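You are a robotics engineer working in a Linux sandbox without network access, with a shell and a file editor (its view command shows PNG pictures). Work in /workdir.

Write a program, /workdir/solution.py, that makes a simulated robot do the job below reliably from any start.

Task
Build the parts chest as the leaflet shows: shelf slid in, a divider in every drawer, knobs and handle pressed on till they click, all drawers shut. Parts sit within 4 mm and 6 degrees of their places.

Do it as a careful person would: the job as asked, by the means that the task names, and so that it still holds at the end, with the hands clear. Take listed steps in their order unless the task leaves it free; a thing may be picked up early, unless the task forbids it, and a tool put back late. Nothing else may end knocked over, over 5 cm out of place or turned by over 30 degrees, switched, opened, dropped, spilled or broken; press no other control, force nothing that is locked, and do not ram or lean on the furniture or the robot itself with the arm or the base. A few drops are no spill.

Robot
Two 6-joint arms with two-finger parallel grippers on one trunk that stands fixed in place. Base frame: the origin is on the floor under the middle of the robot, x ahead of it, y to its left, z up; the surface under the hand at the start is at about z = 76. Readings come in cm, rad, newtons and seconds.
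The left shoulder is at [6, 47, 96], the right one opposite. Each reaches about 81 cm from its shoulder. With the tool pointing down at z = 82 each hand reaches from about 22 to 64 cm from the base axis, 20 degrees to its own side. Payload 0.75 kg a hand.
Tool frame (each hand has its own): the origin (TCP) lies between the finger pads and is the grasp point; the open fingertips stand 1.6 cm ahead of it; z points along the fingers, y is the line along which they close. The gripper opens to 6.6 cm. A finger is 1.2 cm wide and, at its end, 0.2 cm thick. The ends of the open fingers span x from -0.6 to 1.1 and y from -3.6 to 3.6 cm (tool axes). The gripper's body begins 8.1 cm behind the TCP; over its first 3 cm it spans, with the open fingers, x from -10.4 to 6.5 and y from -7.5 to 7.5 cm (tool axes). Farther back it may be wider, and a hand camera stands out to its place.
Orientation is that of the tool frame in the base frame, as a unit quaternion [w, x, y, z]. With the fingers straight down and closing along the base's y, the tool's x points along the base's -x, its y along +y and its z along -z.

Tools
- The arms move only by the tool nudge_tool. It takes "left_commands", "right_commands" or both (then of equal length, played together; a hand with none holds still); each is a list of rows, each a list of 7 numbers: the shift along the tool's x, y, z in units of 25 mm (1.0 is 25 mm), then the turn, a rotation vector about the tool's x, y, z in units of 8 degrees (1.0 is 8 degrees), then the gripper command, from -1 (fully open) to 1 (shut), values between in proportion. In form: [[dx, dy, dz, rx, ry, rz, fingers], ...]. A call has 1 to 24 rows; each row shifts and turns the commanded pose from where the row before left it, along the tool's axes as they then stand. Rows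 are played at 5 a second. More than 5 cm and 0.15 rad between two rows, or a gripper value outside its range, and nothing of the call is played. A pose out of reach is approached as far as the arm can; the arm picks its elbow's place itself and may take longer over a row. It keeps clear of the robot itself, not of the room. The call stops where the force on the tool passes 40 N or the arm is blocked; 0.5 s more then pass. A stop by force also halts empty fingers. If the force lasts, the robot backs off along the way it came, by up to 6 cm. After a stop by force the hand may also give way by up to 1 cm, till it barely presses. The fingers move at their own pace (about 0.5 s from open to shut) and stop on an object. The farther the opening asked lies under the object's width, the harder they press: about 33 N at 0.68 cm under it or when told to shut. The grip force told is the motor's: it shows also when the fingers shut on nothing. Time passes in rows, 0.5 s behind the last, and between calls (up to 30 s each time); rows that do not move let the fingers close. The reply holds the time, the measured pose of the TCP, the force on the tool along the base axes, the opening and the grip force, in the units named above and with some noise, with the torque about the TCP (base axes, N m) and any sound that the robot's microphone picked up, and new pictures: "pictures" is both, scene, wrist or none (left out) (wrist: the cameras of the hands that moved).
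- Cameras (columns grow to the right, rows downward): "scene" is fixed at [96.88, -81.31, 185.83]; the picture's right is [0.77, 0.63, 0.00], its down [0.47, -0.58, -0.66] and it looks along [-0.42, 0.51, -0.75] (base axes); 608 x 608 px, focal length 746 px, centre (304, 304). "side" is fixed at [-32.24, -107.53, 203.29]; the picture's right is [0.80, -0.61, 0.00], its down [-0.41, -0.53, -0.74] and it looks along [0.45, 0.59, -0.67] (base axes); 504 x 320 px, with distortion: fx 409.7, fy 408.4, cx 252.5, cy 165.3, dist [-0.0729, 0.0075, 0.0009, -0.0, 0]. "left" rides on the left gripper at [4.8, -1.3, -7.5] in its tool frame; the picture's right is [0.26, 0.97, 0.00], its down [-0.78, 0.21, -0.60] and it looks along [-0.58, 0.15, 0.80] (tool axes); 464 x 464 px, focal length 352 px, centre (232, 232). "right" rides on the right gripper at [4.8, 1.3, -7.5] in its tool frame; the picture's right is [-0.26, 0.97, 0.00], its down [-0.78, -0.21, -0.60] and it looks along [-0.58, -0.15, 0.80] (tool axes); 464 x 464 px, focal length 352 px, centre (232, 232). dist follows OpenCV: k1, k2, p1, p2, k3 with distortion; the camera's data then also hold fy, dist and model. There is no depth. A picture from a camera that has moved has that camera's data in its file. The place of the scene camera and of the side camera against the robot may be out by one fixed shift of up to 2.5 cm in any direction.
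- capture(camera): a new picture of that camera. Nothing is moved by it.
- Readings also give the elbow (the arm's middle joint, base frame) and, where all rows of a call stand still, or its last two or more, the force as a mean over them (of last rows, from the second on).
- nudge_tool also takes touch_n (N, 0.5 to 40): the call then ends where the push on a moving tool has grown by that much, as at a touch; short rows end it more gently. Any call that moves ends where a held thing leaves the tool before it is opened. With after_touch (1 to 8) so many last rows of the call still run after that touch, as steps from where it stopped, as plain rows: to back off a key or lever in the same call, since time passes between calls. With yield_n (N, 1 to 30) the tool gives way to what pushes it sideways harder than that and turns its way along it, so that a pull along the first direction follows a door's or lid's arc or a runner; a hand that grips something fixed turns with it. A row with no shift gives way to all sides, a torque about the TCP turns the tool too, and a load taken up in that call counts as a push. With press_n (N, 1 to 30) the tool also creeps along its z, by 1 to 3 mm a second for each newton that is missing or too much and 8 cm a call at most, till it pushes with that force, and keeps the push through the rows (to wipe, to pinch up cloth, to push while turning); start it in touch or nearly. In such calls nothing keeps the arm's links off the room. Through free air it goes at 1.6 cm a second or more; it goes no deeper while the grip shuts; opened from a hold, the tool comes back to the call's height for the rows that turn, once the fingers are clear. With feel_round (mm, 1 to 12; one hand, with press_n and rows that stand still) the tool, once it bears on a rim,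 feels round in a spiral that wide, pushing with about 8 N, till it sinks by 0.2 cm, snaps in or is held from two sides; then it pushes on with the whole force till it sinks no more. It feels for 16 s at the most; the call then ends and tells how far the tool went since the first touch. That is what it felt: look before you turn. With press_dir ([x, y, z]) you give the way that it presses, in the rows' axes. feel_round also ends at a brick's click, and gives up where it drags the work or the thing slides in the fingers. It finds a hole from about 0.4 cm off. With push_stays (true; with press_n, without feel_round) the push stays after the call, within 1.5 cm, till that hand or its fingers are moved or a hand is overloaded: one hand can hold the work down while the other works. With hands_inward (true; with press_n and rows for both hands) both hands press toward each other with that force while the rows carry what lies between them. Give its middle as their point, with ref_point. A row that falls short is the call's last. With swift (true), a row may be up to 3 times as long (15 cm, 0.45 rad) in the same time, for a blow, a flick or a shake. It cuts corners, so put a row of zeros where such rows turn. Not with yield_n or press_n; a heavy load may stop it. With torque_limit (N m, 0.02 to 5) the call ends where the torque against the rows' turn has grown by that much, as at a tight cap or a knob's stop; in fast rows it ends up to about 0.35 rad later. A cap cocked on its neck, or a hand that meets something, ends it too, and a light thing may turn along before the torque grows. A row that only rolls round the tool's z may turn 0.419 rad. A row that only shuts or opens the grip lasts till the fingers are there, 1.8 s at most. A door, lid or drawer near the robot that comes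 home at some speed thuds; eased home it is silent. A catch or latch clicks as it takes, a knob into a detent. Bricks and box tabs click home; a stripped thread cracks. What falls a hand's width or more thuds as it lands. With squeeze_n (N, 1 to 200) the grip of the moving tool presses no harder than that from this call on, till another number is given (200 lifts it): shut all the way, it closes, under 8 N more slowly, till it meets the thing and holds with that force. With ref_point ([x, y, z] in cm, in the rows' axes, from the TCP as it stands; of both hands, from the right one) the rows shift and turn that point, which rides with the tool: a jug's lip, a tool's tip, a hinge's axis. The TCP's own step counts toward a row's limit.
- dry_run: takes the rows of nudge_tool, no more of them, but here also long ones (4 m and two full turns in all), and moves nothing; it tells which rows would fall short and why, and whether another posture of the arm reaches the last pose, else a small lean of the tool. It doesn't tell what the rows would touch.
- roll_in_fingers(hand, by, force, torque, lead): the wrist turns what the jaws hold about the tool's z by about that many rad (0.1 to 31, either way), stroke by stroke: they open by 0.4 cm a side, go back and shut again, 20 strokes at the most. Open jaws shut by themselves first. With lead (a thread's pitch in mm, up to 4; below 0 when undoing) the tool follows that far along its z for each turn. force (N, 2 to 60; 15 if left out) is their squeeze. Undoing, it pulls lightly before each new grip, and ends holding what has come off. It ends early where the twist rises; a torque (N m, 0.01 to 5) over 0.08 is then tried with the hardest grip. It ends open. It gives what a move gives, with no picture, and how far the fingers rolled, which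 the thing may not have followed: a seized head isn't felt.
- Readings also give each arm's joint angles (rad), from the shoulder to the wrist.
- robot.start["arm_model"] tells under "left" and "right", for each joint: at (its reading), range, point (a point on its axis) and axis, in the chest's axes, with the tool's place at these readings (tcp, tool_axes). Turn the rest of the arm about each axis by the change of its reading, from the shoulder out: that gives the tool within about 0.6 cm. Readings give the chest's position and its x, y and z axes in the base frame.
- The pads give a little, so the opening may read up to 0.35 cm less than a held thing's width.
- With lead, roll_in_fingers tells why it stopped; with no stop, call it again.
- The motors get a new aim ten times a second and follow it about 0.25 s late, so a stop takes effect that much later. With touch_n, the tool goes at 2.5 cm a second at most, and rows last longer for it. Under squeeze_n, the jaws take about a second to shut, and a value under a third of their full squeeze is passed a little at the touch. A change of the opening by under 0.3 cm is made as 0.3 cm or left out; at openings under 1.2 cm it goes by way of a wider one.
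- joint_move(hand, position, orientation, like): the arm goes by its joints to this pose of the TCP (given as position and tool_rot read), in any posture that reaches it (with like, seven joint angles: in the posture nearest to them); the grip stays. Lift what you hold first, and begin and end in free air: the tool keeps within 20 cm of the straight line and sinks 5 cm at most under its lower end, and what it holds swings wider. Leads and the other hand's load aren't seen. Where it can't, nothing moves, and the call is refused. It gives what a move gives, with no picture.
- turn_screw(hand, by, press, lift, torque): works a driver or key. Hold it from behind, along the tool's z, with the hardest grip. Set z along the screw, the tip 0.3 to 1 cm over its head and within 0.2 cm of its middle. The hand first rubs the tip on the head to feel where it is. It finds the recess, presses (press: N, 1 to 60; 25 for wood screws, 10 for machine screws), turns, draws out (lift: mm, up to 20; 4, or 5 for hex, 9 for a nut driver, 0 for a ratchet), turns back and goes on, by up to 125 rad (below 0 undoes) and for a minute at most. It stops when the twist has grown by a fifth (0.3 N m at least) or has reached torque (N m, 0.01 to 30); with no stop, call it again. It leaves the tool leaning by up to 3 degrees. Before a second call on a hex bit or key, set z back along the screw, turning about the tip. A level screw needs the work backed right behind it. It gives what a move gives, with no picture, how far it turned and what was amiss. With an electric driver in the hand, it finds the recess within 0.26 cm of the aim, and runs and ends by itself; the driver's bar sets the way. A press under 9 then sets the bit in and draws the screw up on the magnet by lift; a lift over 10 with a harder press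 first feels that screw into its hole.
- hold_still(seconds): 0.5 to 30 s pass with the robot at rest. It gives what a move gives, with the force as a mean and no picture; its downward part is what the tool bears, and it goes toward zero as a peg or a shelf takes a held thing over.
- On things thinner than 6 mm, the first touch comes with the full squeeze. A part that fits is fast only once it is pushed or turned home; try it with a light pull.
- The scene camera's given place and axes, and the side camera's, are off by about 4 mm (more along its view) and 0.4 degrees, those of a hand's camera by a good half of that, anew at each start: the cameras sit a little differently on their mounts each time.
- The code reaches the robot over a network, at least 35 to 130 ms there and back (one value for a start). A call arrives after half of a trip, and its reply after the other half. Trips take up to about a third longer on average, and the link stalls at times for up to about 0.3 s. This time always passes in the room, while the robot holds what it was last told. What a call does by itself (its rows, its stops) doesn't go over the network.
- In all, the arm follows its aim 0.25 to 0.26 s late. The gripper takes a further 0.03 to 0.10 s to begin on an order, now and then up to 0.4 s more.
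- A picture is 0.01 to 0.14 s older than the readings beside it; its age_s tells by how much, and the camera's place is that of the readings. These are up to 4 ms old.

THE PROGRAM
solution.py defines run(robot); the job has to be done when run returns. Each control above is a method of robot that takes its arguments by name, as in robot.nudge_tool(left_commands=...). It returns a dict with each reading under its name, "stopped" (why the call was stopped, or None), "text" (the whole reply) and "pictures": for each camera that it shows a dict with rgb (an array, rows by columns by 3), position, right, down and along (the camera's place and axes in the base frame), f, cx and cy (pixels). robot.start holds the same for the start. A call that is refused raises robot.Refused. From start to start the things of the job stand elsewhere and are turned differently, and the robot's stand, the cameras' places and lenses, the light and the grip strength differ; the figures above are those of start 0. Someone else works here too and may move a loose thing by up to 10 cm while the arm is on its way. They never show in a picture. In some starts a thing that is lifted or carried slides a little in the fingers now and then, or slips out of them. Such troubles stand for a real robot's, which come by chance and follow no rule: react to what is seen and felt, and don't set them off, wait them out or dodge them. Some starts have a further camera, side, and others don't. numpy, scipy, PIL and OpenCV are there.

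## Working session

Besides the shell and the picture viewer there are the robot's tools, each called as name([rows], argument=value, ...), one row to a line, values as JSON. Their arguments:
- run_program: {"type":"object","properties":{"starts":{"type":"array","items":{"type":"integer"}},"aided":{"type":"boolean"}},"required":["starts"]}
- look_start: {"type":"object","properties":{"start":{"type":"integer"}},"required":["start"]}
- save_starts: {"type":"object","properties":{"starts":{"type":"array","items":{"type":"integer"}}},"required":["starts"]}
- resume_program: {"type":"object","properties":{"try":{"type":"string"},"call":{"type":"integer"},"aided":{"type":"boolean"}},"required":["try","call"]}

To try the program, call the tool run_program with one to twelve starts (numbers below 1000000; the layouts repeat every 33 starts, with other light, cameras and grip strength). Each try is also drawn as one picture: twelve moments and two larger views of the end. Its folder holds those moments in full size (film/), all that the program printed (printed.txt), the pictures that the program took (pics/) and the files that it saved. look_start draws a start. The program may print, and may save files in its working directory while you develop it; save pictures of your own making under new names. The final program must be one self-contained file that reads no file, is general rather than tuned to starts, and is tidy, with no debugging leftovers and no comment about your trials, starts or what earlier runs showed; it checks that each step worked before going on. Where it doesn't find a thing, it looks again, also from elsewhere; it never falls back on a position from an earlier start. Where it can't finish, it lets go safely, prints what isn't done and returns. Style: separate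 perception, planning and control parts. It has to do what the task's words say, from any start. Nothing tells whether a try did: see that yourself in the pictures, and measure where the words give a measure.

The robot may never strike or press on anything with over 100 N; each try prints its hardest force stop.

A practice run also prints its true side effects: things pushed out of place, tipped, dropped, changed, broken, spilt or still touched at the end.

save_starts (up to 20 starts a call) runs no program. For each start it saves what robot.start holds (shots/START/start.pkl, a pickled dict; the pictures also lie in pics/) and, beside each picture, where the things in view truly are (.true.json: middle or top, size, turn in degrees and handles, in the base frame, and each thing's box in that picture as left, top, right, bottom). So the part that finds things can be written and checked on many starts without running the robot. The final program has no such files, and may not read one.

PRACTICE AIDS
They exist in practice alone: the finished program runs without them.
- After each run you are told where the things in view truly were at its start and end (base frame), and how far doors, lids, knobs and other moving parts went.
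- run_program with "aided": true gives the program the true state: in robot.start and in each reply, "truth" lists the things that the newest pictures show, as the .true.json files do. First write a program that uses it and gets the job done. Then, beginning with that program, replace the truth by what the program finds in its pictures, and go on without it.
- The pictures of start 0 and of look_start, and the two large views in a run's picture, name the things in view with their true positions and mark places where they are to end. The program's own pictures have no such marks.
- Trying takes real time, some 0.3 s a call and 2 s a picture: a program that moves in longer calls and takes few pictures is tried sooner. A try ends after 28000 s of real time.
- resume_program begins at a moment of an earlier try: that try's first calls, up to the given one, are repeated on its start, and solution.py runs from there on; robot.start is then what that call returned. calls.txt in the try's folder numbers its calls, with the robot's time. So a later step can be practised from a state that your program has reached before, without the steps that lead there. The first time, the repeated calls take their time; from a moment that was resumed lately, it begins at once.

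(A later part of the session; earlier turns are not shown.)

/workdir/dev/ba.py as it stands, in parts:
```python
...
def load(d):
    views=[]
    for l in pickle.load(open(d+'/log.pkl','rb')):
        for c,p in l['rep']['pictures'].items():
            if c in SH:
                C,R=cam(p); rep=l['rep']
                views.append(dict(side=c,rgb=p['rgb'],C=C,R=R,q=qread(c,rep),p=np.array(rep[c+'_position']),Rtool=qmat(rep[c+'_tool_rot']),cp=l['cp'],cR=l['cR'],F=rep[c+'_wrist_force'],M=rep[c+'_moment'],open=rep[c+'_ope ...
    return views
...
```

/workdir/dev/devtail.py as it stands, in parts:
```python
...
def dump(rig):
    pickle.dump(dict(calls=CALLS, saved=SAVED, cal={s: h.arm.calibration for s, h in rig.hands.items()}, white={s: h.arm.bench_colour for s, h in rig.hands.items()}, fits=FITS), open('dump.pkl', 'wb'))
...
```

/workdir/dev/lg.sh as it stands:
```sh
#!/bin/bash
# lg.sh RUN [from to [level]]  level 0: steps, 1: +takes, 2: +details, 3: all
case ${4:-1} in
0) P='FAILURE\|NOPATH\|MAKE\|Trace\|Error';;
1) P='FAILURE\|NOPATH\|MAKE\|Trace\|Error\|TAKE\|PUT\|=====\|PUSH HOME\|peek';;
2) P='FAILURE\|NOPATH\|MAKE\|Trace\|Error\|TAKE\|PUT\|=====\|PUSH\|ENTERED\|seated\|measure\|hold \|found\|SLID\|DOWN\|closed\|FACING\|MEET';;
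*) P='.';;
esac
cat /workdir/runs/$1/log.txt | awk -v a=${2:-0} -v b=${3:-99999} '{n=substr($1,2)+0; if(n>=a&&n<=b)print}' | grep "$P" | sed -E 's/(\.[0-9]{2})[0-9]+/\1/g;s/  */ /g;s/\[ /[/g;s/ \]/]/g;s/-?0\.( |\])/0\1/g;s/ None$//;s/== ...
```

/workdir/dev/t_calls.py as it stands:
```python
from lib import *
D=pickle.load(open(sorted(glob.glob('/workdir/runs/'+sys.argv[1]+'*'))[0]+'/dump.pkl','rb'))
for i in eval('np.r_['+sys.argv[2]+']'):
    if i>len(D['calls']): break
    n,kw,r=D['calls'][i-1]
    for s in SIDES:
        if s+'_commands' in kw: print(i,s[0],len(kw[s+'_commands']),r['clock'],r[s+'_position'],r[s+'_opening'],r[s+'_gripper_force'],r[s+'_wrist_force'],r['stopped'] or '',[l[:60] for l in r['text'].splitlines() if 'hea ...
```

run_program(starts=[35,42,63,47,48,50,33,44], aided=true)

```text
start 35: the program ran to its end; ended at 2751 s after 1865 calls; force stops 0; side effects: none; picture: runs/024_start35/film.png
truly, at the start (base frame, cm): chest case middle [58.9, -3.3, 81.3], turned -88.0 degrees; ribbed shelf middle [69.6, -34.3, 78.0], turned -153.0 degrees; small steel drawer middle [41.8, 31.2, 77.8], turned -77.0 degrees; drawer divider middle [52.4, -27.6, 78.4], turned -89.0 degrees; small steel drawer middle [47.7, 22.8, 77.8], turned -96.0 degrees; drawer divider middle [52.5, -30.8, 78.4], turned -89.0 degrees; small steel drawer middle [47.8, 11.3, 77.8], turned -91.0 degrees; drawer divider middle [52.5, -34.0, 78.4], turned -89.0 degrees; small steel drawer middle [54.7, 34.6, 77.8], turned -91.0 degrees; drawer divider middle [52.5, -37.2, 78.4], turned -89.0 degrees; small steel drawer middle [60.5, 23.4, 77.8], turned -84.0 degrees; drawer divider middle [52.6, -40.4, 78.4], turned -89.0 degrees; small steel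 drawer middle [61.6, 10.2, 77.8], turned -88.0 degrees; drawer divider middle [52.6, -43.6, 78.4], turned -89.0 degrees; red knob middle [46.0, -55.5, 76.8], turned 151.0 degrees; red knob middle [65.1, -21.9, 76.9], turned 61.0 degrees
truly, at the end (base frame, cm): chest case middle [53.0, 6.0, 81.3], turned -91.0 degrees; ribbed shelf middle [53.0, 6.1, 82.2], turned -91.0 degrees; small steel drawer middle [53.0, 0.5, 83.5], turned -91.0 degrees; drawer divider middle [53.5, 11.6, 79.2], turned -1.0 degrees; small steel drawer middle [53.2, 11.6, 83.5], turned -91.0 degrees; drawer divider middle [53.4, 5.9, 83.5], turned -1.0 degrees; small steel drawer middle [53.0, 0.5, 79.2], turned -91.0 degrees; drawer divider middle [53.4, 6.0, 79.2], turned -1.0 degrees; small steel drawer middle [53.1, 6.0, 83.5], turned -91.0 degrees; drawer divider middle [53.2, 0.4, 83.5], turned 179.0 degrees; small steel drawer middle [53.2, 11.5, 79.2], turned -91.0 degrees; drawer divider middle [53.5, 11.5, 83.5], turned -1.0 degrees; small steel drawer middle [53.1, 6.0, 79.2], turned -91.0 degrees; drawer divider middle [53.2, 0.5, 79.2], turned -2.0 degrees; red knob middle [48.6, 11.7, 83.5], turned 89.0 degrees; red knob middle [48.3, 0.6, 79.2], turned 89.0 degrees
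1865 calls 4 failures; left 0

start 42: the program ran to its end; ended at 2863 s after 1833 calls; force stops 0; side effects: none; picture: runs/024_start42/film.png
truly, at the start (base frame, cm): chest case middle [54.8, -20.6, 81.3], turned -85.0 degrees; ribbed shelf middle [61.4, -43.8, 78.3], turned -88.0 degrees; small steel drawer middle [46.1, 20.9, 77.8], turned -86.0 degrees; drawer divider middle [51.8, -35.4, 78.4], turned -88.0 degrees; small steel drawer middle [42.6, 13.3, 77.8], turned -88.0 degrees; drawer divider middle [51.9, -38.6, 78.4], turned -88.0 degrees; small steel drawer middle [43.1, 3.2, 77.8], turned -99.0 degrees; drawer divider middle [52.0, -41.8, 78.4], turned -88.0 degrees; small steel drawer middle [59.2, 20.8, 77.8], turned -76.0 degrees; drawer divider middle [52.1, -45.0, 78.4], turned -88.0 degrees; small steel drawer middle [57.0, 12.4, 77.8], turned -92.0 degrees; drawer divider middle [52.2, -48.2, 78.4], turned -88.0 degrees; small steel drawer middle [60.5, -5.7, 77.8], turned -82.0 degrees; drawer divider middle [52.3, -51.4, 78.4], turned -88.0 degrees; red knob middle [46.0, -62.4, 76.8], turned -132.0 degrees; red knob middle [38.1, -53.4, 76.9], turned -40.0 degrees
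truly, at the end (base frame, cm): chest case middle [48.9, 0.9, 81.3], turned -112.0 degrees; ribbed shelf middle [48.9, 0.8, 82.2], turned -112.0 degrees; small steel drawer middle [48.8, 0.8, 83.5], turned -112.0 degrees; drawer divider middle [49.0, 0.6, 83.5], turned 159.0 degrees; small steel drawer middle [50.9, 5.9, 83.5], turned -112.0 degrees; drawer divider middle [47.1, -4.4, 83.5], turned 158.0 degrees; small steel drawer middle [46.7, -4.3, 79.2], turned -113.0 degrees; drawer divider middle [49.1, 0.7, 79.2], turned -22.0 degrees; small steel drawer middle [48.9, 0.8, 79.2], turned -112.0 degrees; drawer divider middle [51.3, 5.9, 79.2], turned -21.0 degrees; small steel drawer middle [51.0, 6.1, 79.2], turned -112.0 degrees; drawer divider middle [51.2, 5.8, 83.5], turned -22.0 degrees; small steel drawer middle [46.8, -4.3, 83.5], turned -112.0 degrees; drawer divider middle [47.0, -4.4, 79.2], turned -23.0 degrees; red knob middle [44.6, 2.6, 79.2], turned 68.0 degrees; red knob middle [42.6, -2.6, 83.5], turned 68.0 degrees
1833 calls 4 failures; left 0

start 63: the program ran to its end; ended at 2905 s after 1945 calls; force stops 0; side effects: none; picture: runs/024_start63/film.png
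truly, at the start (base frame, cm): chest case middle [56.7, 3.9, 81.3], turned -109.0 degrees; ribbed shelf middle [65.7, -28.7, 78.3], turned 128.0 degrees; small steel drawer middle [44.1, 39.8, 77.8], turned -66.0 degrees; drawer divider middle [52.6, -21.2, 78.4], turned -93.0 degrees; small steel drawer middle [41.9, 29.7, 77.8], turned -107.0 degrees; drawer divider middle [52.4, -24.4, 78.4], turned -93.0 degrees; small steel drawer middle [41.1, 18.0, 77.8], turned -93.0 degrees; drawer divider middle [52.3, -27.6, 78.4], turned -93.0 degrees; small steel drawer middle [61.5, 37.7, 77.8], turned -97.0 degrees; drawer divider middle [52.1, -30.8, 78.4], turned -93.0 degrees; small steel drawer middle [55.9, 28.7, 77.8], turned -85.0 degrees; drawer divider middle [52.0, -34.0, 78.4], turned -93.0 degrees; small steel drawer middle [56.1, 18.5, 77.8], turned -103.0 degrees; drawer divider middle [51.8, -37.1, 78.4], turned -93.0 degrees; red knob middle [49.7, -43.5, 76.8], turned 146.0 degrees; red knob middle [68.6, -43.3, 76.9], turned 94.0 degrees
truly, at the end (base frame, cm): chest case middle [57.7, 6.1, 81.3], turned -90.0 degrees; ribbed shelf middle [57.8, 6.1, 82.2], turned 90.0 degrees; small steel drawer middle [57.7, 11.8, 79.2], turned -90.0 degrees; small steel drawer middle [57.8, 6.0, 79.2], turned -90.0 degrees; drawer divider middle [57.9, 0.6, 79.2], turned -1.0 degrees; small steel drawer middle [57.8, 11.7, 83.5], turned -90.0 degrees; drawer divider middle [58.1, 6.1, 79.2], turned -180.0 degrees; small steel drawer middle [57.8, 6.1, 83.5], turned -90.0 degrees; drawer divider middle [58.0, 11.7, 79.2], turned 0.0 degrees; small steel drawer middle [57.7, 0.5, 79.2], turned -91.0 degrees; drawer divider middle [58.0, 6.1, 83.5], turned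 0.0 degrees; small steel drawer middle [57.7, 0.6, 83.5], turned -90.0 degrees; drawer divider middle [58.1, 11.6, 83.5], turned 180.0 degrees; red knob middle [53.1, 0.6, 83.5], turned 90.0 degrees; red knob middle [53.1, 11.7, 79.2], turned 90.0 degrees; red knob middle [53.1, 6.0, 79.2], turned 90.0 degrees
1945 calls 3 failures; left 0

start 47: the program ran to its end; ended at 2201 s after 1500 calls; force stops 0; side effects: none; picture: runs/024_start47/film.png
truly, at the start (base frame, cm): chest case middle [58.1, -7.1, 81.3], turned -95.0 degrees; ribbed shelf middle [68.1, -34.8, 78.1], turned 51.0 degrees; small steel drawer middle [44.8, 33.5, 77.8], turned -86.0 degrees; drawer divider middle [51.2, -22.6, 78.4], turned -91.0 degrees; small steel drawer middle [44.1, 22.7, 77.8], turned -108.0 degrees; drawer divider middle [51.2, -25.8, 78.4], turned -91.0 degrees; small steel drawer middle [48.0, 14.0, 77.8], turned -101.0 degrees; drawer divider middle [51.1, -29.0, 78.4], turned -91.0 degrees; small steel drawer middle [67.9, 33.1, 77.8], turned -122.0 degrees; drawer divider middle [51.1, -32.2, 78.4], turned -91.0 degrees; small steel drawer middle [60.5, 22.6, 77.8], turned -70.0 degrees; drawer divider middle [51.0, -35.3, 78.4], turned -91.0 degrees; small steel drawer middle [59.5, 10.5, 77.8], turned -109.0 degrees; drawer divider middle [51.0, -38.5, 78.4], turned -91.0 degrees; red knob middle [36.8, -3.2, 76.8], turned -161.0 degrees; red knob middle [39.0, 8.2, 76.9], turned 88.0 degrees
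truly, at the end (base frame, cm): chest case middle [56.2, 1.1, 81.3], turned -100.0 degrees; ribbed shelf middle [56.3, 1.1, 82.2], turned 80.0 degrees; small steel drawer middle [55.2, -4.4, 79.2], turned -101.0 degrees; drawer divider middle [56.6, 0.9, 83.5], turned 170.0 degrees; small steel drawer middle [56.3, 1.2, 79.2], turned -100.0 degrees; drawer divider middle [55.4, -4.6, 83.5], turned -11.0 degrees; small steel drawer middle [57.3, 6.7, 83.5], turned -100.0 degrees; drawer divider middle [57.6, 6.6, 79.2], turned -10.0 degrees; small steel drawer middle [56.3, 1.0, 83.5], turned -100.0 degrees; drawer divider middle [55.5, -4.5, 79.2], turned 169.0 degrees; small steel drawer middle [55.2, -4.5, 83.5], turned -100.0 degrees; drawer divider middle [57.6, 6.6, 83.5], turned -10.0 degrees; small steel drawer middle [57.3, 6.7, 79.2], turned -100.0 degrees; drawer divider middle [56.5, 1.1, 79.2], turned -11.0 degrees; red knob middle [51.7, 2.0, 79.2], turned -100.0 degrees; red knob middle [51.7, 1.9, 83.5], turned -100.0 degrees
1500 calls 0 failures; left 0

start 48: the program ran to its end; ended at 2268 s after 1468 calls; force stops 0; side effects: none; picture: runs/024_start48/film.png
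truly, at the start (base frame, cm): chest case middle [57.7, -2.6, 81.3], turned -80.0 degrees; ribbed shelf middle [71.7, -29.3, 77.9], turned 31.0 degrees; small steel drawer middle [45.4, 33.5, 77.8], turned -70.0 degrees; drawer divider middle [53.0, -28.4, 78.4], turned -97.0 degrees; small steel drawer middle [42.6, 23.9, 77.8], turned -82.0 degrees; drawer divider middle [52.6, -31.6, 78.4], turned -97.0 degrees; small steel drawer middle [42.1, 15.5, 77.8], turned -76.0 degrees; drawer divider middle [52.2, -34.8, 78.4], turned -97.0 degrees; small steel drawer middle [56.4, 34.2, 77.8], turned -80.0 degrees; drawer divider middle [51.8, -38.0, 78.4], turned -97.0 degrees; small steel drawer middle [58.3, 24.4, 77.8], turned -103.0 degrees; drawer divider middle [51.4, -41.1, 78.4], turned -97.0 degrees; small steel drawer middle [59.9, 11.9, 77.8], turned -74.0 degrees; drawer divider middle [51.0, -44.3, 78.4], turned -97.0 degrees; red knob middle [57.7, -17.7, 76.8], turned -132.0 degrees; red knob middle [45.0, -16.4, 76.8], turned -115.0 degrees
truly, at the end (base frame, cm): chest case middle [53.9, 5.6, 81.3], turned -89.0 degrees; ribbed shelf middle [54.0, 5.6, 82.2], turned 91.0 degrees; small steel drawer middle [54.0, -0.1, 83.5], turned -89.0 degrees; drawer divider middle [54.2, 11.0, 83.5], turned 0.0 degrees; small steel drawer middle [53.9, 5.5, 83.5], turned -89.0 degrees; drawer divider middle [54.2, 11.1, 79.2], turned 1.0 degrees; small steel drawer middle [53.9, 5.5, 79.2], turned -89.0 degrees; drawer divider middle [54.3, -0.2, 83.5], turned 1.0 degrees; small steel drawer middle [53.9, 11.1, 79.2], turned -89.0 degrees; drawer divider middle [54.3, 0.0, 79.2], turned 0.0 degrees; small steel drawer middle [54.0, -0.1, 79.2], turned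 -90.0 degrees; drawer divider middle [54.2, 5.5, 83.5], turned 1.0 degrees; small steel drawer middle [53.9, 11.1, 83.5], turned -89.0 degrees; drawer divider middle [54.2, 5.4, 79.2], turned 1.0 degrees; red knob middle [49.3, 11.0, 83.5], turned -89.0 degrees; red knob middle [49.3, 11.0, 79.2], turned -89.0 degrees
1468 calls 1 failures; left 0

start 50: the program ran to its end; ended at 2644 s after 1763 calls; force stops 0; side effects: none; picture: runs/024_start50/film.png
truly, at the start (base frame, cm): chest case middle [53.1, -6.0, 81.3], turned 100.0 degrees; ribbed shelf middle [67.4, -30.9, 77.8], turned -106.0 degrees; small steel drawer middle [44.4, 29.8, 77.8], turned -79.0 degrees; drawer divider middle [52.2, -25.5, 78.4], turned -90.0 degrees; small steel drawer middle [44.2, 21.2, 77.8], turned -89.0 degrees; drawer divider middle [52.2, -28.7, 78.4], turned -90.0 degrees; small steel drawer middle [44.1, 11.2, 77.8], turned -118.0 degrees; drawer divider middle [52.2, -31.9, 78.4], turned -90.0 degrees; small steel drawer middle [57.8, 31.9, 77.8], turned -68.0 degrees; drawer divider middle [52.2, -35.1, 78.4], turned -90.0 degrees; small steel drawer middle [59.8, 22.9, 77.8], turned -84.0 degrees; drawer divider middle [52.2, -38.3, 78.4], turned -90.0 degrees; small steel drawer middle [59.5, 14.6, 77.8], turned -81.0 degrees; drawer divider middle [52.2, -41.5, 78.4], turned -90.0 degrees; red knob middle [58.0, -20.8, 76.8], turned 176.0 degrees; red knob middle [47.0, -27.6, 76.8], turned -122.0 degrees
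truly, at the end (base frame, cm): chest case middle [55.2, 5.7, 81.3], turned -95.0 degrees; ribbed shelf middle [55.2, 5.6, 82.2], turned -95.0 degrees; small steel drawer middle [55.2, 5.5, 83.5], turned -94.0 degrees; drawer divider middle [55.9, 11.1, 79.2], turned -5.0 degrees; small steel drawer middle [55.7, 11.2, 83.5], turned -95.0 degrees; drawer divider middle [55.1, 0.1, 83.5], turned -5.0 degrees; small steel drawer middle [55.2, 5.6, 79.2], turned -95.0 degrees; drawer divider middle [55.0, 0.1, 79.2], turned -6.0 degrees; small steel drawer middle [54.8, 0.1, 83.5], turned -95.0 degrees; drawer divider middle [55.5, 5.4, 83.5], turned -5.0 degrees; small steel drawer middle [54.7, 0.1, 79.2], turned -95.0 degrees; drawer divider middle [56.0, 11.1, 83.5], turned 175.0 degrees; small steel drawer middle [55.6, 11.2, 79.2], turned -95.0 degrees; drawer divider middle [55.5, 5.5, 79.2], turned 175.0 degrees; red knob middle [50.6, 5.9, 83.5], turned -95.0 degrees; red knob middle [51.1, 11.5, 83.5], turned -95.0 degrees
1763 calls 2 failures; left 0

start 33: the program ran to its end; ended at 2107 s after 1412 calls; force stops 0; side effects: none; picture: runs/024_start33/film.png
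truly, at the start (base frame, cm): chest case middle [54.0, 7.9, 81.3], turned -122.0 degrees; ribbed shelf middle [72.2, -24.6, 77.7], turned 81.0 degrees; small steel drawer middle [44.5, 43.1, 77.8], turned -90.0 degrees; drawer divider middle [54.4, -15.4, 78.4], turned -97.0 degrees; small steel drawer middle [47.0, 35.2, 77.8], turned -96.0 degrees; drawer divider middle [54.0, -18.6, 78.4], turned -97.0 degrees; small steel drawer middle [45.0, 25.9, 77.8], turned -94.0 degrees; drawer divider middle [53.7, -21.8, 78.4], turned -97.0 degrees; small steel drawer middle [59.2, 39.8, 77.8], turned -97.0 degrees; drawer divider middle [53.3, -25.0, 78.4], turned -97.0 degrees; small steel drawer middle [59.7, 31.9, 77.8], turned -91.0 degrees; drawer divider middle [52.9, -28.1, 78.4], turned -97.0 degrees; small steel drawer middle [57.6, 23.5, 77.8], turned -71.0 degrees; drawer divider middle [52.5, -31.3, 78.4], turned -97.0 degrees; red knob middle [41.9, -8.1, 76.8], turned 175.0 degrees; red knob middle [38.8, -17.4, 76.9], turned -167.0 degrees
truly, at the end (base frame, cm): chest case middle [50.0, 17.9, 83.3], turned -38.0 degrees; ribbed shelf middle [50.3, 17.9, 84.2], turned 142.0 degrees; small steel drawer middle [38.8, 30.5, 77.8], turned -1.0 degrees; drawer divider middle [50.4, 60.8, 77.8], turned 121.0 degrees; small steel drawer middle [42.7, 21.3, 77.8], turned 115.0 degrees; drawer divider middle [52.6, 49.0, 77.8], turned 91.0 degrees; small steel drawer middle [42.7, 54.6, 77.8], turned 31.0 degrees; drawer divider middle [48.7, 34.8, 77.8], turned 91.0 degrees; small steel drawer middle [48.8, 34.6, 77.8], turned 1.0 degrees; drawer divider middle [38.7, 30.9, 77.8], turned -90.0 degrees; small steel drawer middle [52.6, 48.8, 77.8],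 turned 1.0 degrees; drawer divider middle [42.4, 21.2, 77.8], turned 25.0 degrees; small steel drawer middle [50.5, 60.6, 77.8], turned 30.0 degrees; drawer divider middle [42.5, 54.8, 77.8], turned -60.0 degrees; red knob middle [52.7, 44.2, 77.8], turned 1.0 degrees; red knob middle [38.7, 25.9, 77.8], turned -1.0 degrees
1412 calls 7 failures; left 8

start 44: the program ran to its end; ended at 2234 s after 1563 calls; force stops 0; side effects: none; picture: runs/024_start44/film.png
truly, at the start (base frame, cm): chest case middle [59.9, -9.0, 81.3], turned -87.0 degrees; ribbed shelf middle [66.8, -37.7, 78.3], turned -71.0 degrees; small steel drawer middle [47.4, 35.4, 77.8], turned -87.0 degrees; drawer divider middle [52.6, -29.1, 78.4], turned -87.0 degrees; small steel drawer middle [43.8, 23.4, 77.8], turned -73.0 degrees; drawer divider middle [52.8, -32.3, 78.4], turned -87.0 degrees; small steel drawer middle [45.9, 11.5, 77.8], turned -62.0 degrees; drawer divider middle [53.0, -35.5, 78.4], turned -87.0 degrees; small steel drawer middle [69.3, 30.3, 77.8], turned -118.0 degrees; drawer divider middle [53.2, -38.7, 78.4], turned -87.0 degrees; small steel drawer middle [57.7, 26.5, 77.8], turned -91.0 degrees; drawer divider middle [53.3, -41.9, 78.4], turned -87.0 degrees; small steel drawer middle [58.2, 11.9, 77.8], turned -60.0 degrees; drawer divider middle [53.5, -45.1, 78.4], turned -87.0 degrees; red knob middle [47.6, -2.7, 76.8], turned 94.0 degrees; red knob middle [40.9, 3.9, 76.8], turned -134.0 degrees
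truly, at the end (base frame, cm): chest case middle [51.7, 4.5, 81.3], turned -87.0 degrees; ribbed shelf middle [51.7, 4.6, 82.2], turned -87.0 degrees; small steel drawer middle [51.5, 10.1, 83.5], turned -87.0 degrees; drawer divider middle [52.0, 4.5, 83.5], turned 3.0 degrees; small steel drawer middle [51.5, 10.1, 79.2], turned -87.0 degrees; drawer divider middle [52.1, 4.6, 79.2], turned 2.0 degrees; small steel drawer middle [52.0, -0.9, 83.5], turned -87.0 degrees; drawer divider middle [51.8, 10.1, 83.5], turned 3.0 degrees; small steel drawer middle [51.7, 4.6, 79.2], turned -87.0 degrees; drawer divider middle [52.2, -1.1, 79.2], turned 2.0 degrees; small steel drawer middle [51.9, -1.1, 79.2], turned -88.0 degrees; drawer divider middle [51.7, 10.1, 79.2], turned 3.0 degrees; small steel drawer middle [51.7, 4.6, 83.5], turned -87.0 degrees; drawer divider middle [52.3, -0.9, 83.5], turned 2.0 degrees; red knob middle [46.9, 9.9, 83.5], turned 93.0 degrees; red knob middle [46.9, 9.9, 79.2], turned 93.0 degrees
1563 calls 1 failures; left 0
```

```bash
cd /workdir/dev; for s in 35 42 63 47 48 50 33 44; do echo == $s; W=190 ./lg.sh 024_start$s 0 9999 0 | sed 's/ cpu.*//'; done; cat t_aud.py | head -30
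```

```text
== 35
244 FAILURE the drawer has slid in the fingers fit_divider>shift>carry>take>check_hold
366 FAILURE the drawer has slid in the fingers fit_divider>shift>carry>take>check_hold
716 FAILURE the knob does not go in fit_knob>attempts
1238 FAILURE the knob does not go in fit_knob>attempts
1375 MAKE ROOM for knob case
== 42
22 MAKE ROOM for case handle
53 FAILURE stopped in row 4 (right hand): the held thing left the tool; the commanded pose is now the measured one fit_shelf>shift>carry>put>travel_and_look>travel>go>follow>follow>run
366 FAILURE the drawer is not where it was fit_divider>shift>carry>take>close_on>measure
540 MAKE ROOM for drawer case
986 FAILURE the knob does not go in fit_knob>attempts
1238 FAILURE the drawer has slid in the fingers fit_knob>shift>carry>take>check_hold
== 63
981 FAILURE the drawer has slid in the fingers fit_knob>check_hold
1138 FAILURE the knob does not go in fit_knob>attempts
1456 FAILURE the case is not where it was fit_drawer>shift>carry>take>close_on>measure
== 47
995 MAKE ROOM for case handle
== 48
1380 FAILURE the handle is not where it was fit_handle>fetch>shift>carry>put>measure
== 50
870 FAILURE stopped in row 3 (right hand): the held thing left the tool; the commanded pose is now the measured one fit_knob>fetch>take>steer>move>follow>follow>run
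1119 MAKE ROOM for knob case
1520 FAILURE the case is not seen where it was fit_drawer>slide_in>enter>attempts>sight
== 33
208 MAKE ROOM for drawer drawer
328 MAKE ROOM for drawer drawer
441 MAKE ROOM for drawer drawer
556 MAKE ROOM for drawer drawer
673 MAKE ROOM for drawer drawer
1376 FAILURE stopped in row 1 (left hand): the held thing left the tool; the commanded pose is now the measured one fit_drawer>shift>carry>put>travel_and_look>travel>go>steer>run
1400 NOPATH left False p[51. 22. 103.] z[0 0 -1.] q[-0.5 0.6 0.8 0 1.8 -0.1] clear[] gap49
1400 NOPATH p[30 38. 104.] z[0 0 -1.] q[-0.4 -0.3 2. 0 1.5 -0.1] clear[1.4] gap65
1401 NOPATH left False p[51. 22. 103.] z[0 0 -1.] q[-0.5 0.6 0.8 0 1.8 -0.1] clear[] gap48
1401 NOPATH p[42. 8. 84.] z[0.5 0.2 -0.9] q[-1. 0.7 1.4 0.6 1. -0.7] clear[1.4] gap32
1401 NOPATH left False p[51. 22. 103.] z[0 0 -1.] q[-0.5 0.6 0.8 0 1.8 -0.1] clear[] gap48
1401 NOPATH p[30 38. 104.] z[0 0 -1.] q[-0.4 -0.3 2. 0 1.5 -0.1] clear[1.4] gap60
1401 FAILURE no clear path for the left hand regroup>survey>park>go>plan_path>plan_path
1403 NOPATH left False p[51. 22. 105.] z[0 0 -1.] q[-0.5 0.6 0.6 0 1.9 -0.1] clear[] gap47
1403 NOPATH p[30 38. 104.] z[0 0 -1.] q[-0.4 -0.3 2. 0 1.5 -0.1] clear[1.4] gap60
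1404 NOPATH left False p[48. 24. 111.] z[0 0 -1.] q[-0.5 0.6 0.6 0 2. -0.1] clear[] gap48
1404 NOPATH p[30 38. 104.] z[0 0 -1.] q[-0.4 -0.3 2. 0 1.5 -0.1] clear[1.4] gap60
1404 FAILURE no clear path for the left hand regroup>withdraw>park>go>plan_path>plan_path
1406 NOPATH left False p[46. 25. 113.] z[0 0 -1.] q[-0.5 0.5 0.6 0 2. -0.1] clear[] gap49
1406 NOPATH p[30 38. 104.] z[0 0 -1.] q[-0.4 -0.3 2. 0 1.5 -0.1] clear[1.4] gap60
1406 FAILURE the left hand cannot reach [41.6 27.3 119.] regroup>withdraw>move>follow>follow>rows_along>joints_for
1408 NOPATH left False p[45. 25. 115.] z[0 0 -1.] q[-0.5 0.4 0.6 0 2.1 -0.1] clear[] gap50
1408 NOPATH p[30 38. 104.] z[0 0 -1.] q[-0.4 -0.3 2. 0 1.5 -0.1] clear[1.4] gap60
1408 FAILURE the left hand cannot reach [39.5 28.4 121.3] regroup>withdraw>move>follow>follow>rows_along>joints_for
1410 NOPATH left False p[43. 26. 117.] z[0 0 -1.] q[-0.5 0.4 0.6 0 2.1 -0.1] clear[] gap51
1410 NOPATH p[30 38. 104.] z[0 0 -1.] q[-0.4 -0.3 2. 0 1.5 -0.1] clear[1.4] gap60
1410 FAILURE the left hand cannot reach [37.4 29.6 123.3] regroup>withdraw>move>follow>follow>rows_along>joints_for
1411 NOPATH left False p[43. 26. 117.] z[0 0 -1.] q[-0.5 0.4 0.6 0 2.1 -0.1] clear[] gap51
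1411 NOPATH p[30 38. 104.] z[0 0 -1.] q[-0.4 -0.3 2. 0 1.5 -0.1] clear[1.4] gap60
1411 FAILURE the left hand cannot reach [37.3 29.6 123.3] regroup>withdraw>move>follow>follow>rows_along>joints_for
1412 NOPATH left False p[43. 26. 117.] z[0 0 -1.] q[-0.5 0.4 0.6 0 2.1 -0.1] clear[] gap51
1412 NOPATH p[30 38. 104.] z[0 0 -1.] q[-0.4 -0.3 2. 0 1.5 -0.1] clear[1.4] gap60
== 44
1412 FAILURE the case is not seen where it was fit_drawer>slide_in>enter>attempts>sight
from lib import *
# t_aud.py run x,y,yaw from to : hand's clearance to a drawer standing there
D,arms,V=load_run('/workdir/runs/'+sys.argv[1]); x,y,yaw=eval(sys.argv[2]); F=flat_pose(x,y,yaw*DEG)
def gap(P,R):
    L=apply(inverse(F),P)-DRAWER.middle; return (np.linalg.norm(np.maximum(np.abs(L)-(DRAWER.high-DRAWER.middle),0),axis=1)-R)
for i in range(int(sys.argv[3]),int(sys.argv[4])):
    n,kw,r=D['calls'][i-1]
    for s in SIDES:
        if s+'_commands' not in kw: continue
        a=arms[s]; T=a.forward(a.motor_angles(r)); best=(9,)
        for j,row in list(enumerate(kw[s+'_commands']))[::-1]:
            W=a.forward(a.solve(T)+a.offsets); c,R=body_balls(None,W,r[s+'_opening']); g=gap(c,R)
            if 4.9<r[s+'_opening']<5.3:
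                H=[(abs(V['h'][k].call-i),inverse(V['h'][k].tool)@pl[0][1]) for t,k,pl in D['fits'] if t=='h' and pl[0][0]=='drawer']
                P=apply(W@min(H,key=lambda e:e[0])[1],np.vstack([DRAWER.underside,[[-5.8,0,1]]])); c=np.vstack([c,P]); g=np.r_[g,gap(P,0)]
            if g.min()<best[0]: best=(g.min().round(2),j,apply(inverse(W),c[g.argmin()]).round(1),W[:3,3].round(1))
            T=T@inverse(pose(np.array(row[:3])*2.5,rotation(np.array(row[3:6])*8*DEG)))
        if best[0]<2: print(i,s,len(kw[s+'_commands']),*best)
```

```bash
cd /workdir/dev; python3 - <<'E'
import pickle,collections
D=pickle.load(open('/workdir/runs/024_start47/dump.pkl','rb'))
for n,kw,r in D['calls'][::-1]:
    if r.get('truth'):
        T=r['truth']; T=T['things'] if isinstance(T,dict) else T
        print(collections.Counter(t['name'] for t in T)); print(T[-1]); break
c=collections.Counter()
for n,kw,r in D['calls']:
    T=r.get('truth') or []; T=T['things'] if isinstance(T,dict) else T
    for k,v in collections.Counter(t['name'] for t in T).items(): c[k]=max(c[k],v)
print(c)
E
ls ../runs/024_start47; W=150 ./lg.sh 024_start33 1355 1402 3 | grep -v "sighting\|confirm \(drawer\|rack\|rest\|long\|short\|leaf\)" | head -40; python3 t_calls.py 024_start33 1366:1380 | cut -c1-170
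```

```text
Counter({'small steel drawer': 6, 'drawer divider': 6, 'red knob': 2, 'chest case': 1, 'ribbed shelf': 1})
{'name': 'red knob', 'centre': [51.7, 1.9, 83.5], 'size': [1.7, 1.7, 2.4], 'yaw': -100.0, 'tilt': 90, 'foot_top_z': [82.3, 84.7]}
Counter({'small steel drawer': 6, 'drawer divider': 6, 'red knob': 2, 'chest case': 1, 'ribbed shelf': 1})
calls.txt
dump.pkl
end.pkl
film
film.png
log.txt
pics
printed.txt
shots.bin
solution.py
1356 hold drawer [0.03 0.05 -0.02 0.3 -0.42 -0.47] 0.88 79 1
1360 measure drawer [51.46 59.93 75.88 119.07 0.35] [0.07 0.1 -0.12 0.12 -0.33 -0.91] 0.87 104
1360 = fitting a drawer cpu98 w1362
1360 sag [-10 29 4 -23 1 11] [-2 1 2 13 -6 -3]
1360 TAKE case left [0 4. 10.07] 270 20 0.0 [53.53 5.81 75.92 15.07 0.04]
1361 measure case [53.43 5.75 75.93 14.99 0.13] [-0.12 -0.03 0.02 -0.01 0.15 -0.08] 0.91 56
1366 measure case [53.39 5.72 75.95 14.98 0.15] [-0.04 -0.02 0.03 0.01 0.16 -0.01] 0.81 53
1368 at grip [0.03 0.06 -0.06 -0.15 0.3 0.32]
1369 closed 1.34
1373 hold case [-0.05 1.07 -0.42 6.04 0.44 0.39] 0.87 42 1
1373 PUT case [51.55 8. 76. 15. 0]
1376 FAILURE stopped in row 1 (left hand): the held thing left the tool; the commanded pose is now the measured one fit_drawer>shift>carry>put>travel_
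1400 confirm handle [0 -0.05 0.01 0.55 0 -0.03] 0.92 158
1400 found drawer [78.95 -43.62 76. -85.36 0] [-0.66 72.74 0 0 0 66.12]
1400 NOPATH left False p[51. 22. 103.] z[0 0 -1.] q[-0.5 0.6 0.8 0 1.8 -0.1] clear[] gap49
1400 NOPATH p[30 38. 104.] z[0 0 -1.] q[-0.4 -0.3 2. 0 1.5 -0.1] clear[1.4] gap65
1401 NOPATH left False p[51. 22. 103.] z[0 0 -1.] q[-0.5 0.6 0.8 0 1.8 -0.1] clear[] gap48
1401 NOPATH p[42. 8. 84.] z[0.5 0.2 -0.9] q[-1. 0.7 1.4 0.6 1. -0.7] clear[1.4] gap32
1401 NOPATH left False p[51. 22. 103.] z[0 0 -1.] q[-0.5 0.6 0.8 0 1.8 -0.1] clear[] gap48
1401 NOPATH p[30 38. 104.] z[0 0 -1.] q[-0.4 -0.3 2. 0 1.5 -0.1] clear[1.4] gap60
1401 FAILURE no clear path for the left hand regroup>survey>park>go>plan_path>plan_path cpu101 w1415
1366 l 1 1993.0 [52.13, 10.98, 89.46] 3.2 0.1 [-9.3, 7.0, -1.4]  
1367 l 3 1994.4 [52.33, 10.71, 87.88] 3.2 0.1 [1.2, -0.6, 2.8]  
1368 l 1 1995.2 [52.25, 10.83, 87.65] 3.17 0.1 [-6.3, 5.8, 2.2]  
1369 l 1 1996.2 [52.23, 10.81, 87.65] 1.34 32.9 [0.3, 0.4, 4.6]  
1370 l 3 1997.4 [51.94, 11.1, 88.1] 1.34 32.7 [1.6, -0.8, -7.8]  
1371 l 1 1998.3 [52.0, 10.83, 88.72] 1.34 32.7 [0.5, -0.2, -8.2]  
1372 l 1 1999.1 [52.26, 10.64, 89.41] 1.34 33.0 [6.1, -5.0, -6.1]  
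1373 l 1 1999.9 [52.24, 10.64, 89.44] 1.34 33.5 [3.0, -1.7, -7.7]  
1374 l 3 2001.2 [52.2, 10.83, 94.43] 1.34 32.6 [-0.2, 0.3, -7.6]  
1375 l 3 2002.6 [50.28, 13.18, 97.62] 1.34 32.7 [12.3, -7.8, -2.7]  
1376 l 1 2003.6 [50.21, 13.04, 98.58] 0.0 25.4 [-2.8, 1.3, -1.1] stopped in row 1 (left hand): the held thing left the tool; the commanded pose is now the measured one 
1377 r 2 2004.6 [30.83, -37.8, 103.59] 3.23 0.1 [-4.3, -3.7, -3.2]  
1378 l 1 2005.6 [50.24, 13.08, 98.56] 3.2 0.0 [-2.4, 0.7, -1.8]  
1379 l 3 2006.8 [50.17, 13.35, 101.53] 3.2 0.1 [2.8, -0.7, -2.8]  
```

View /workdir/runs/024_start47/film.png

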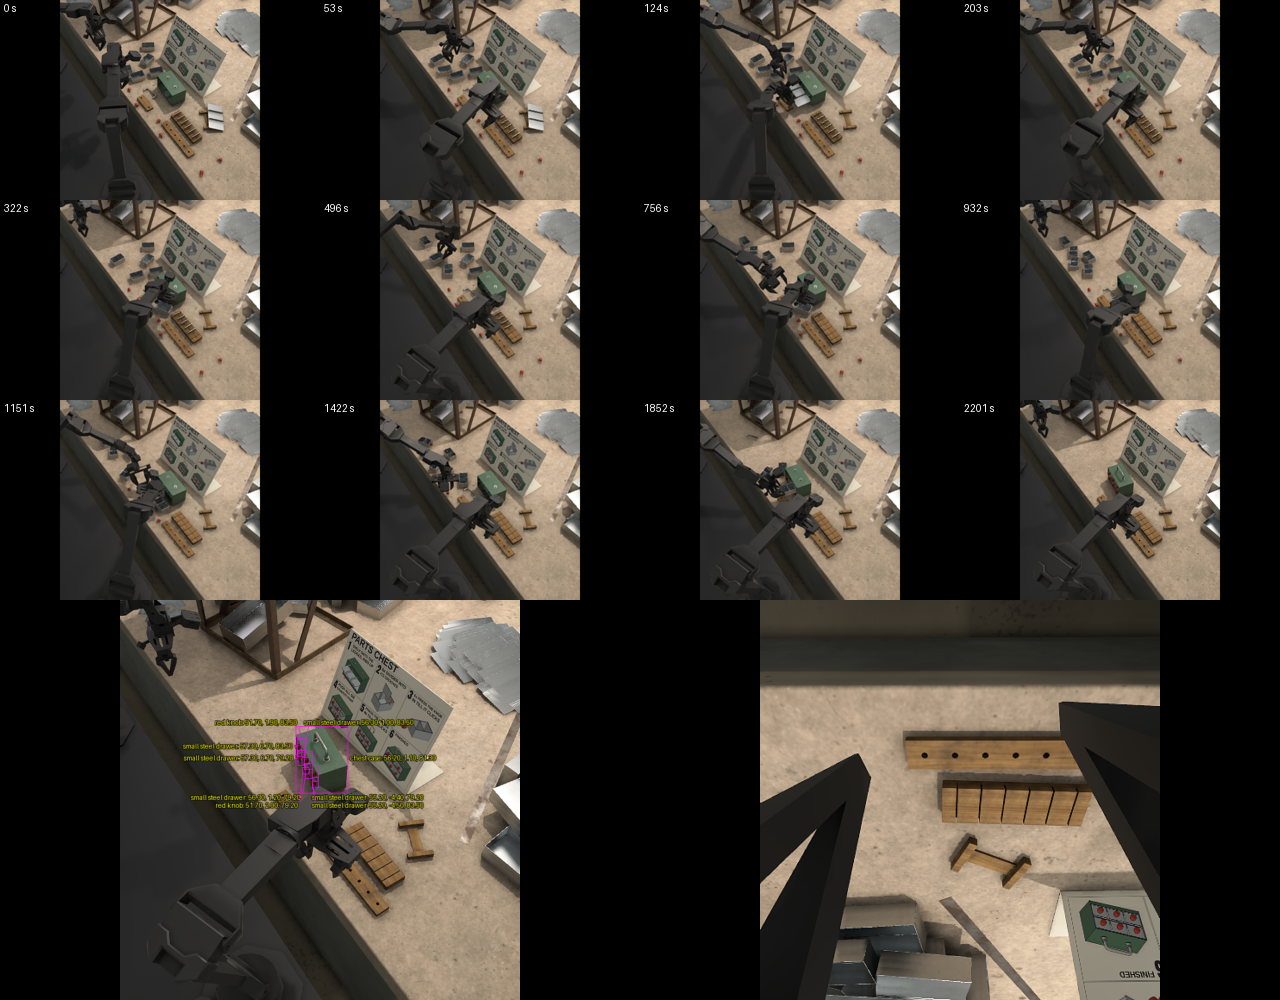

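```bash
cd /workdir/dev; wc -l src/*
```

```text
    17 src/00_head.py
   115 src/10_geometry.py
   125 src/20_kinematics.py
   185 src/25_shapes.py
   194 src/30_views.py
   201 src/40_edges.py
   267 src/45_finding.py
   124 src/47_stock.py
    50 src/48_closeup.py
    70 src/50_relief.py
    90 src/52_grips.py
   285 src/55_routes.py
   129 src/57_fittings.py
   128 src/58_stations.py
   207 src/60_control.py
   322 src/70_skills.py
   142 src/75_docking.py
   272 src/80_job.py
  2923 total
```

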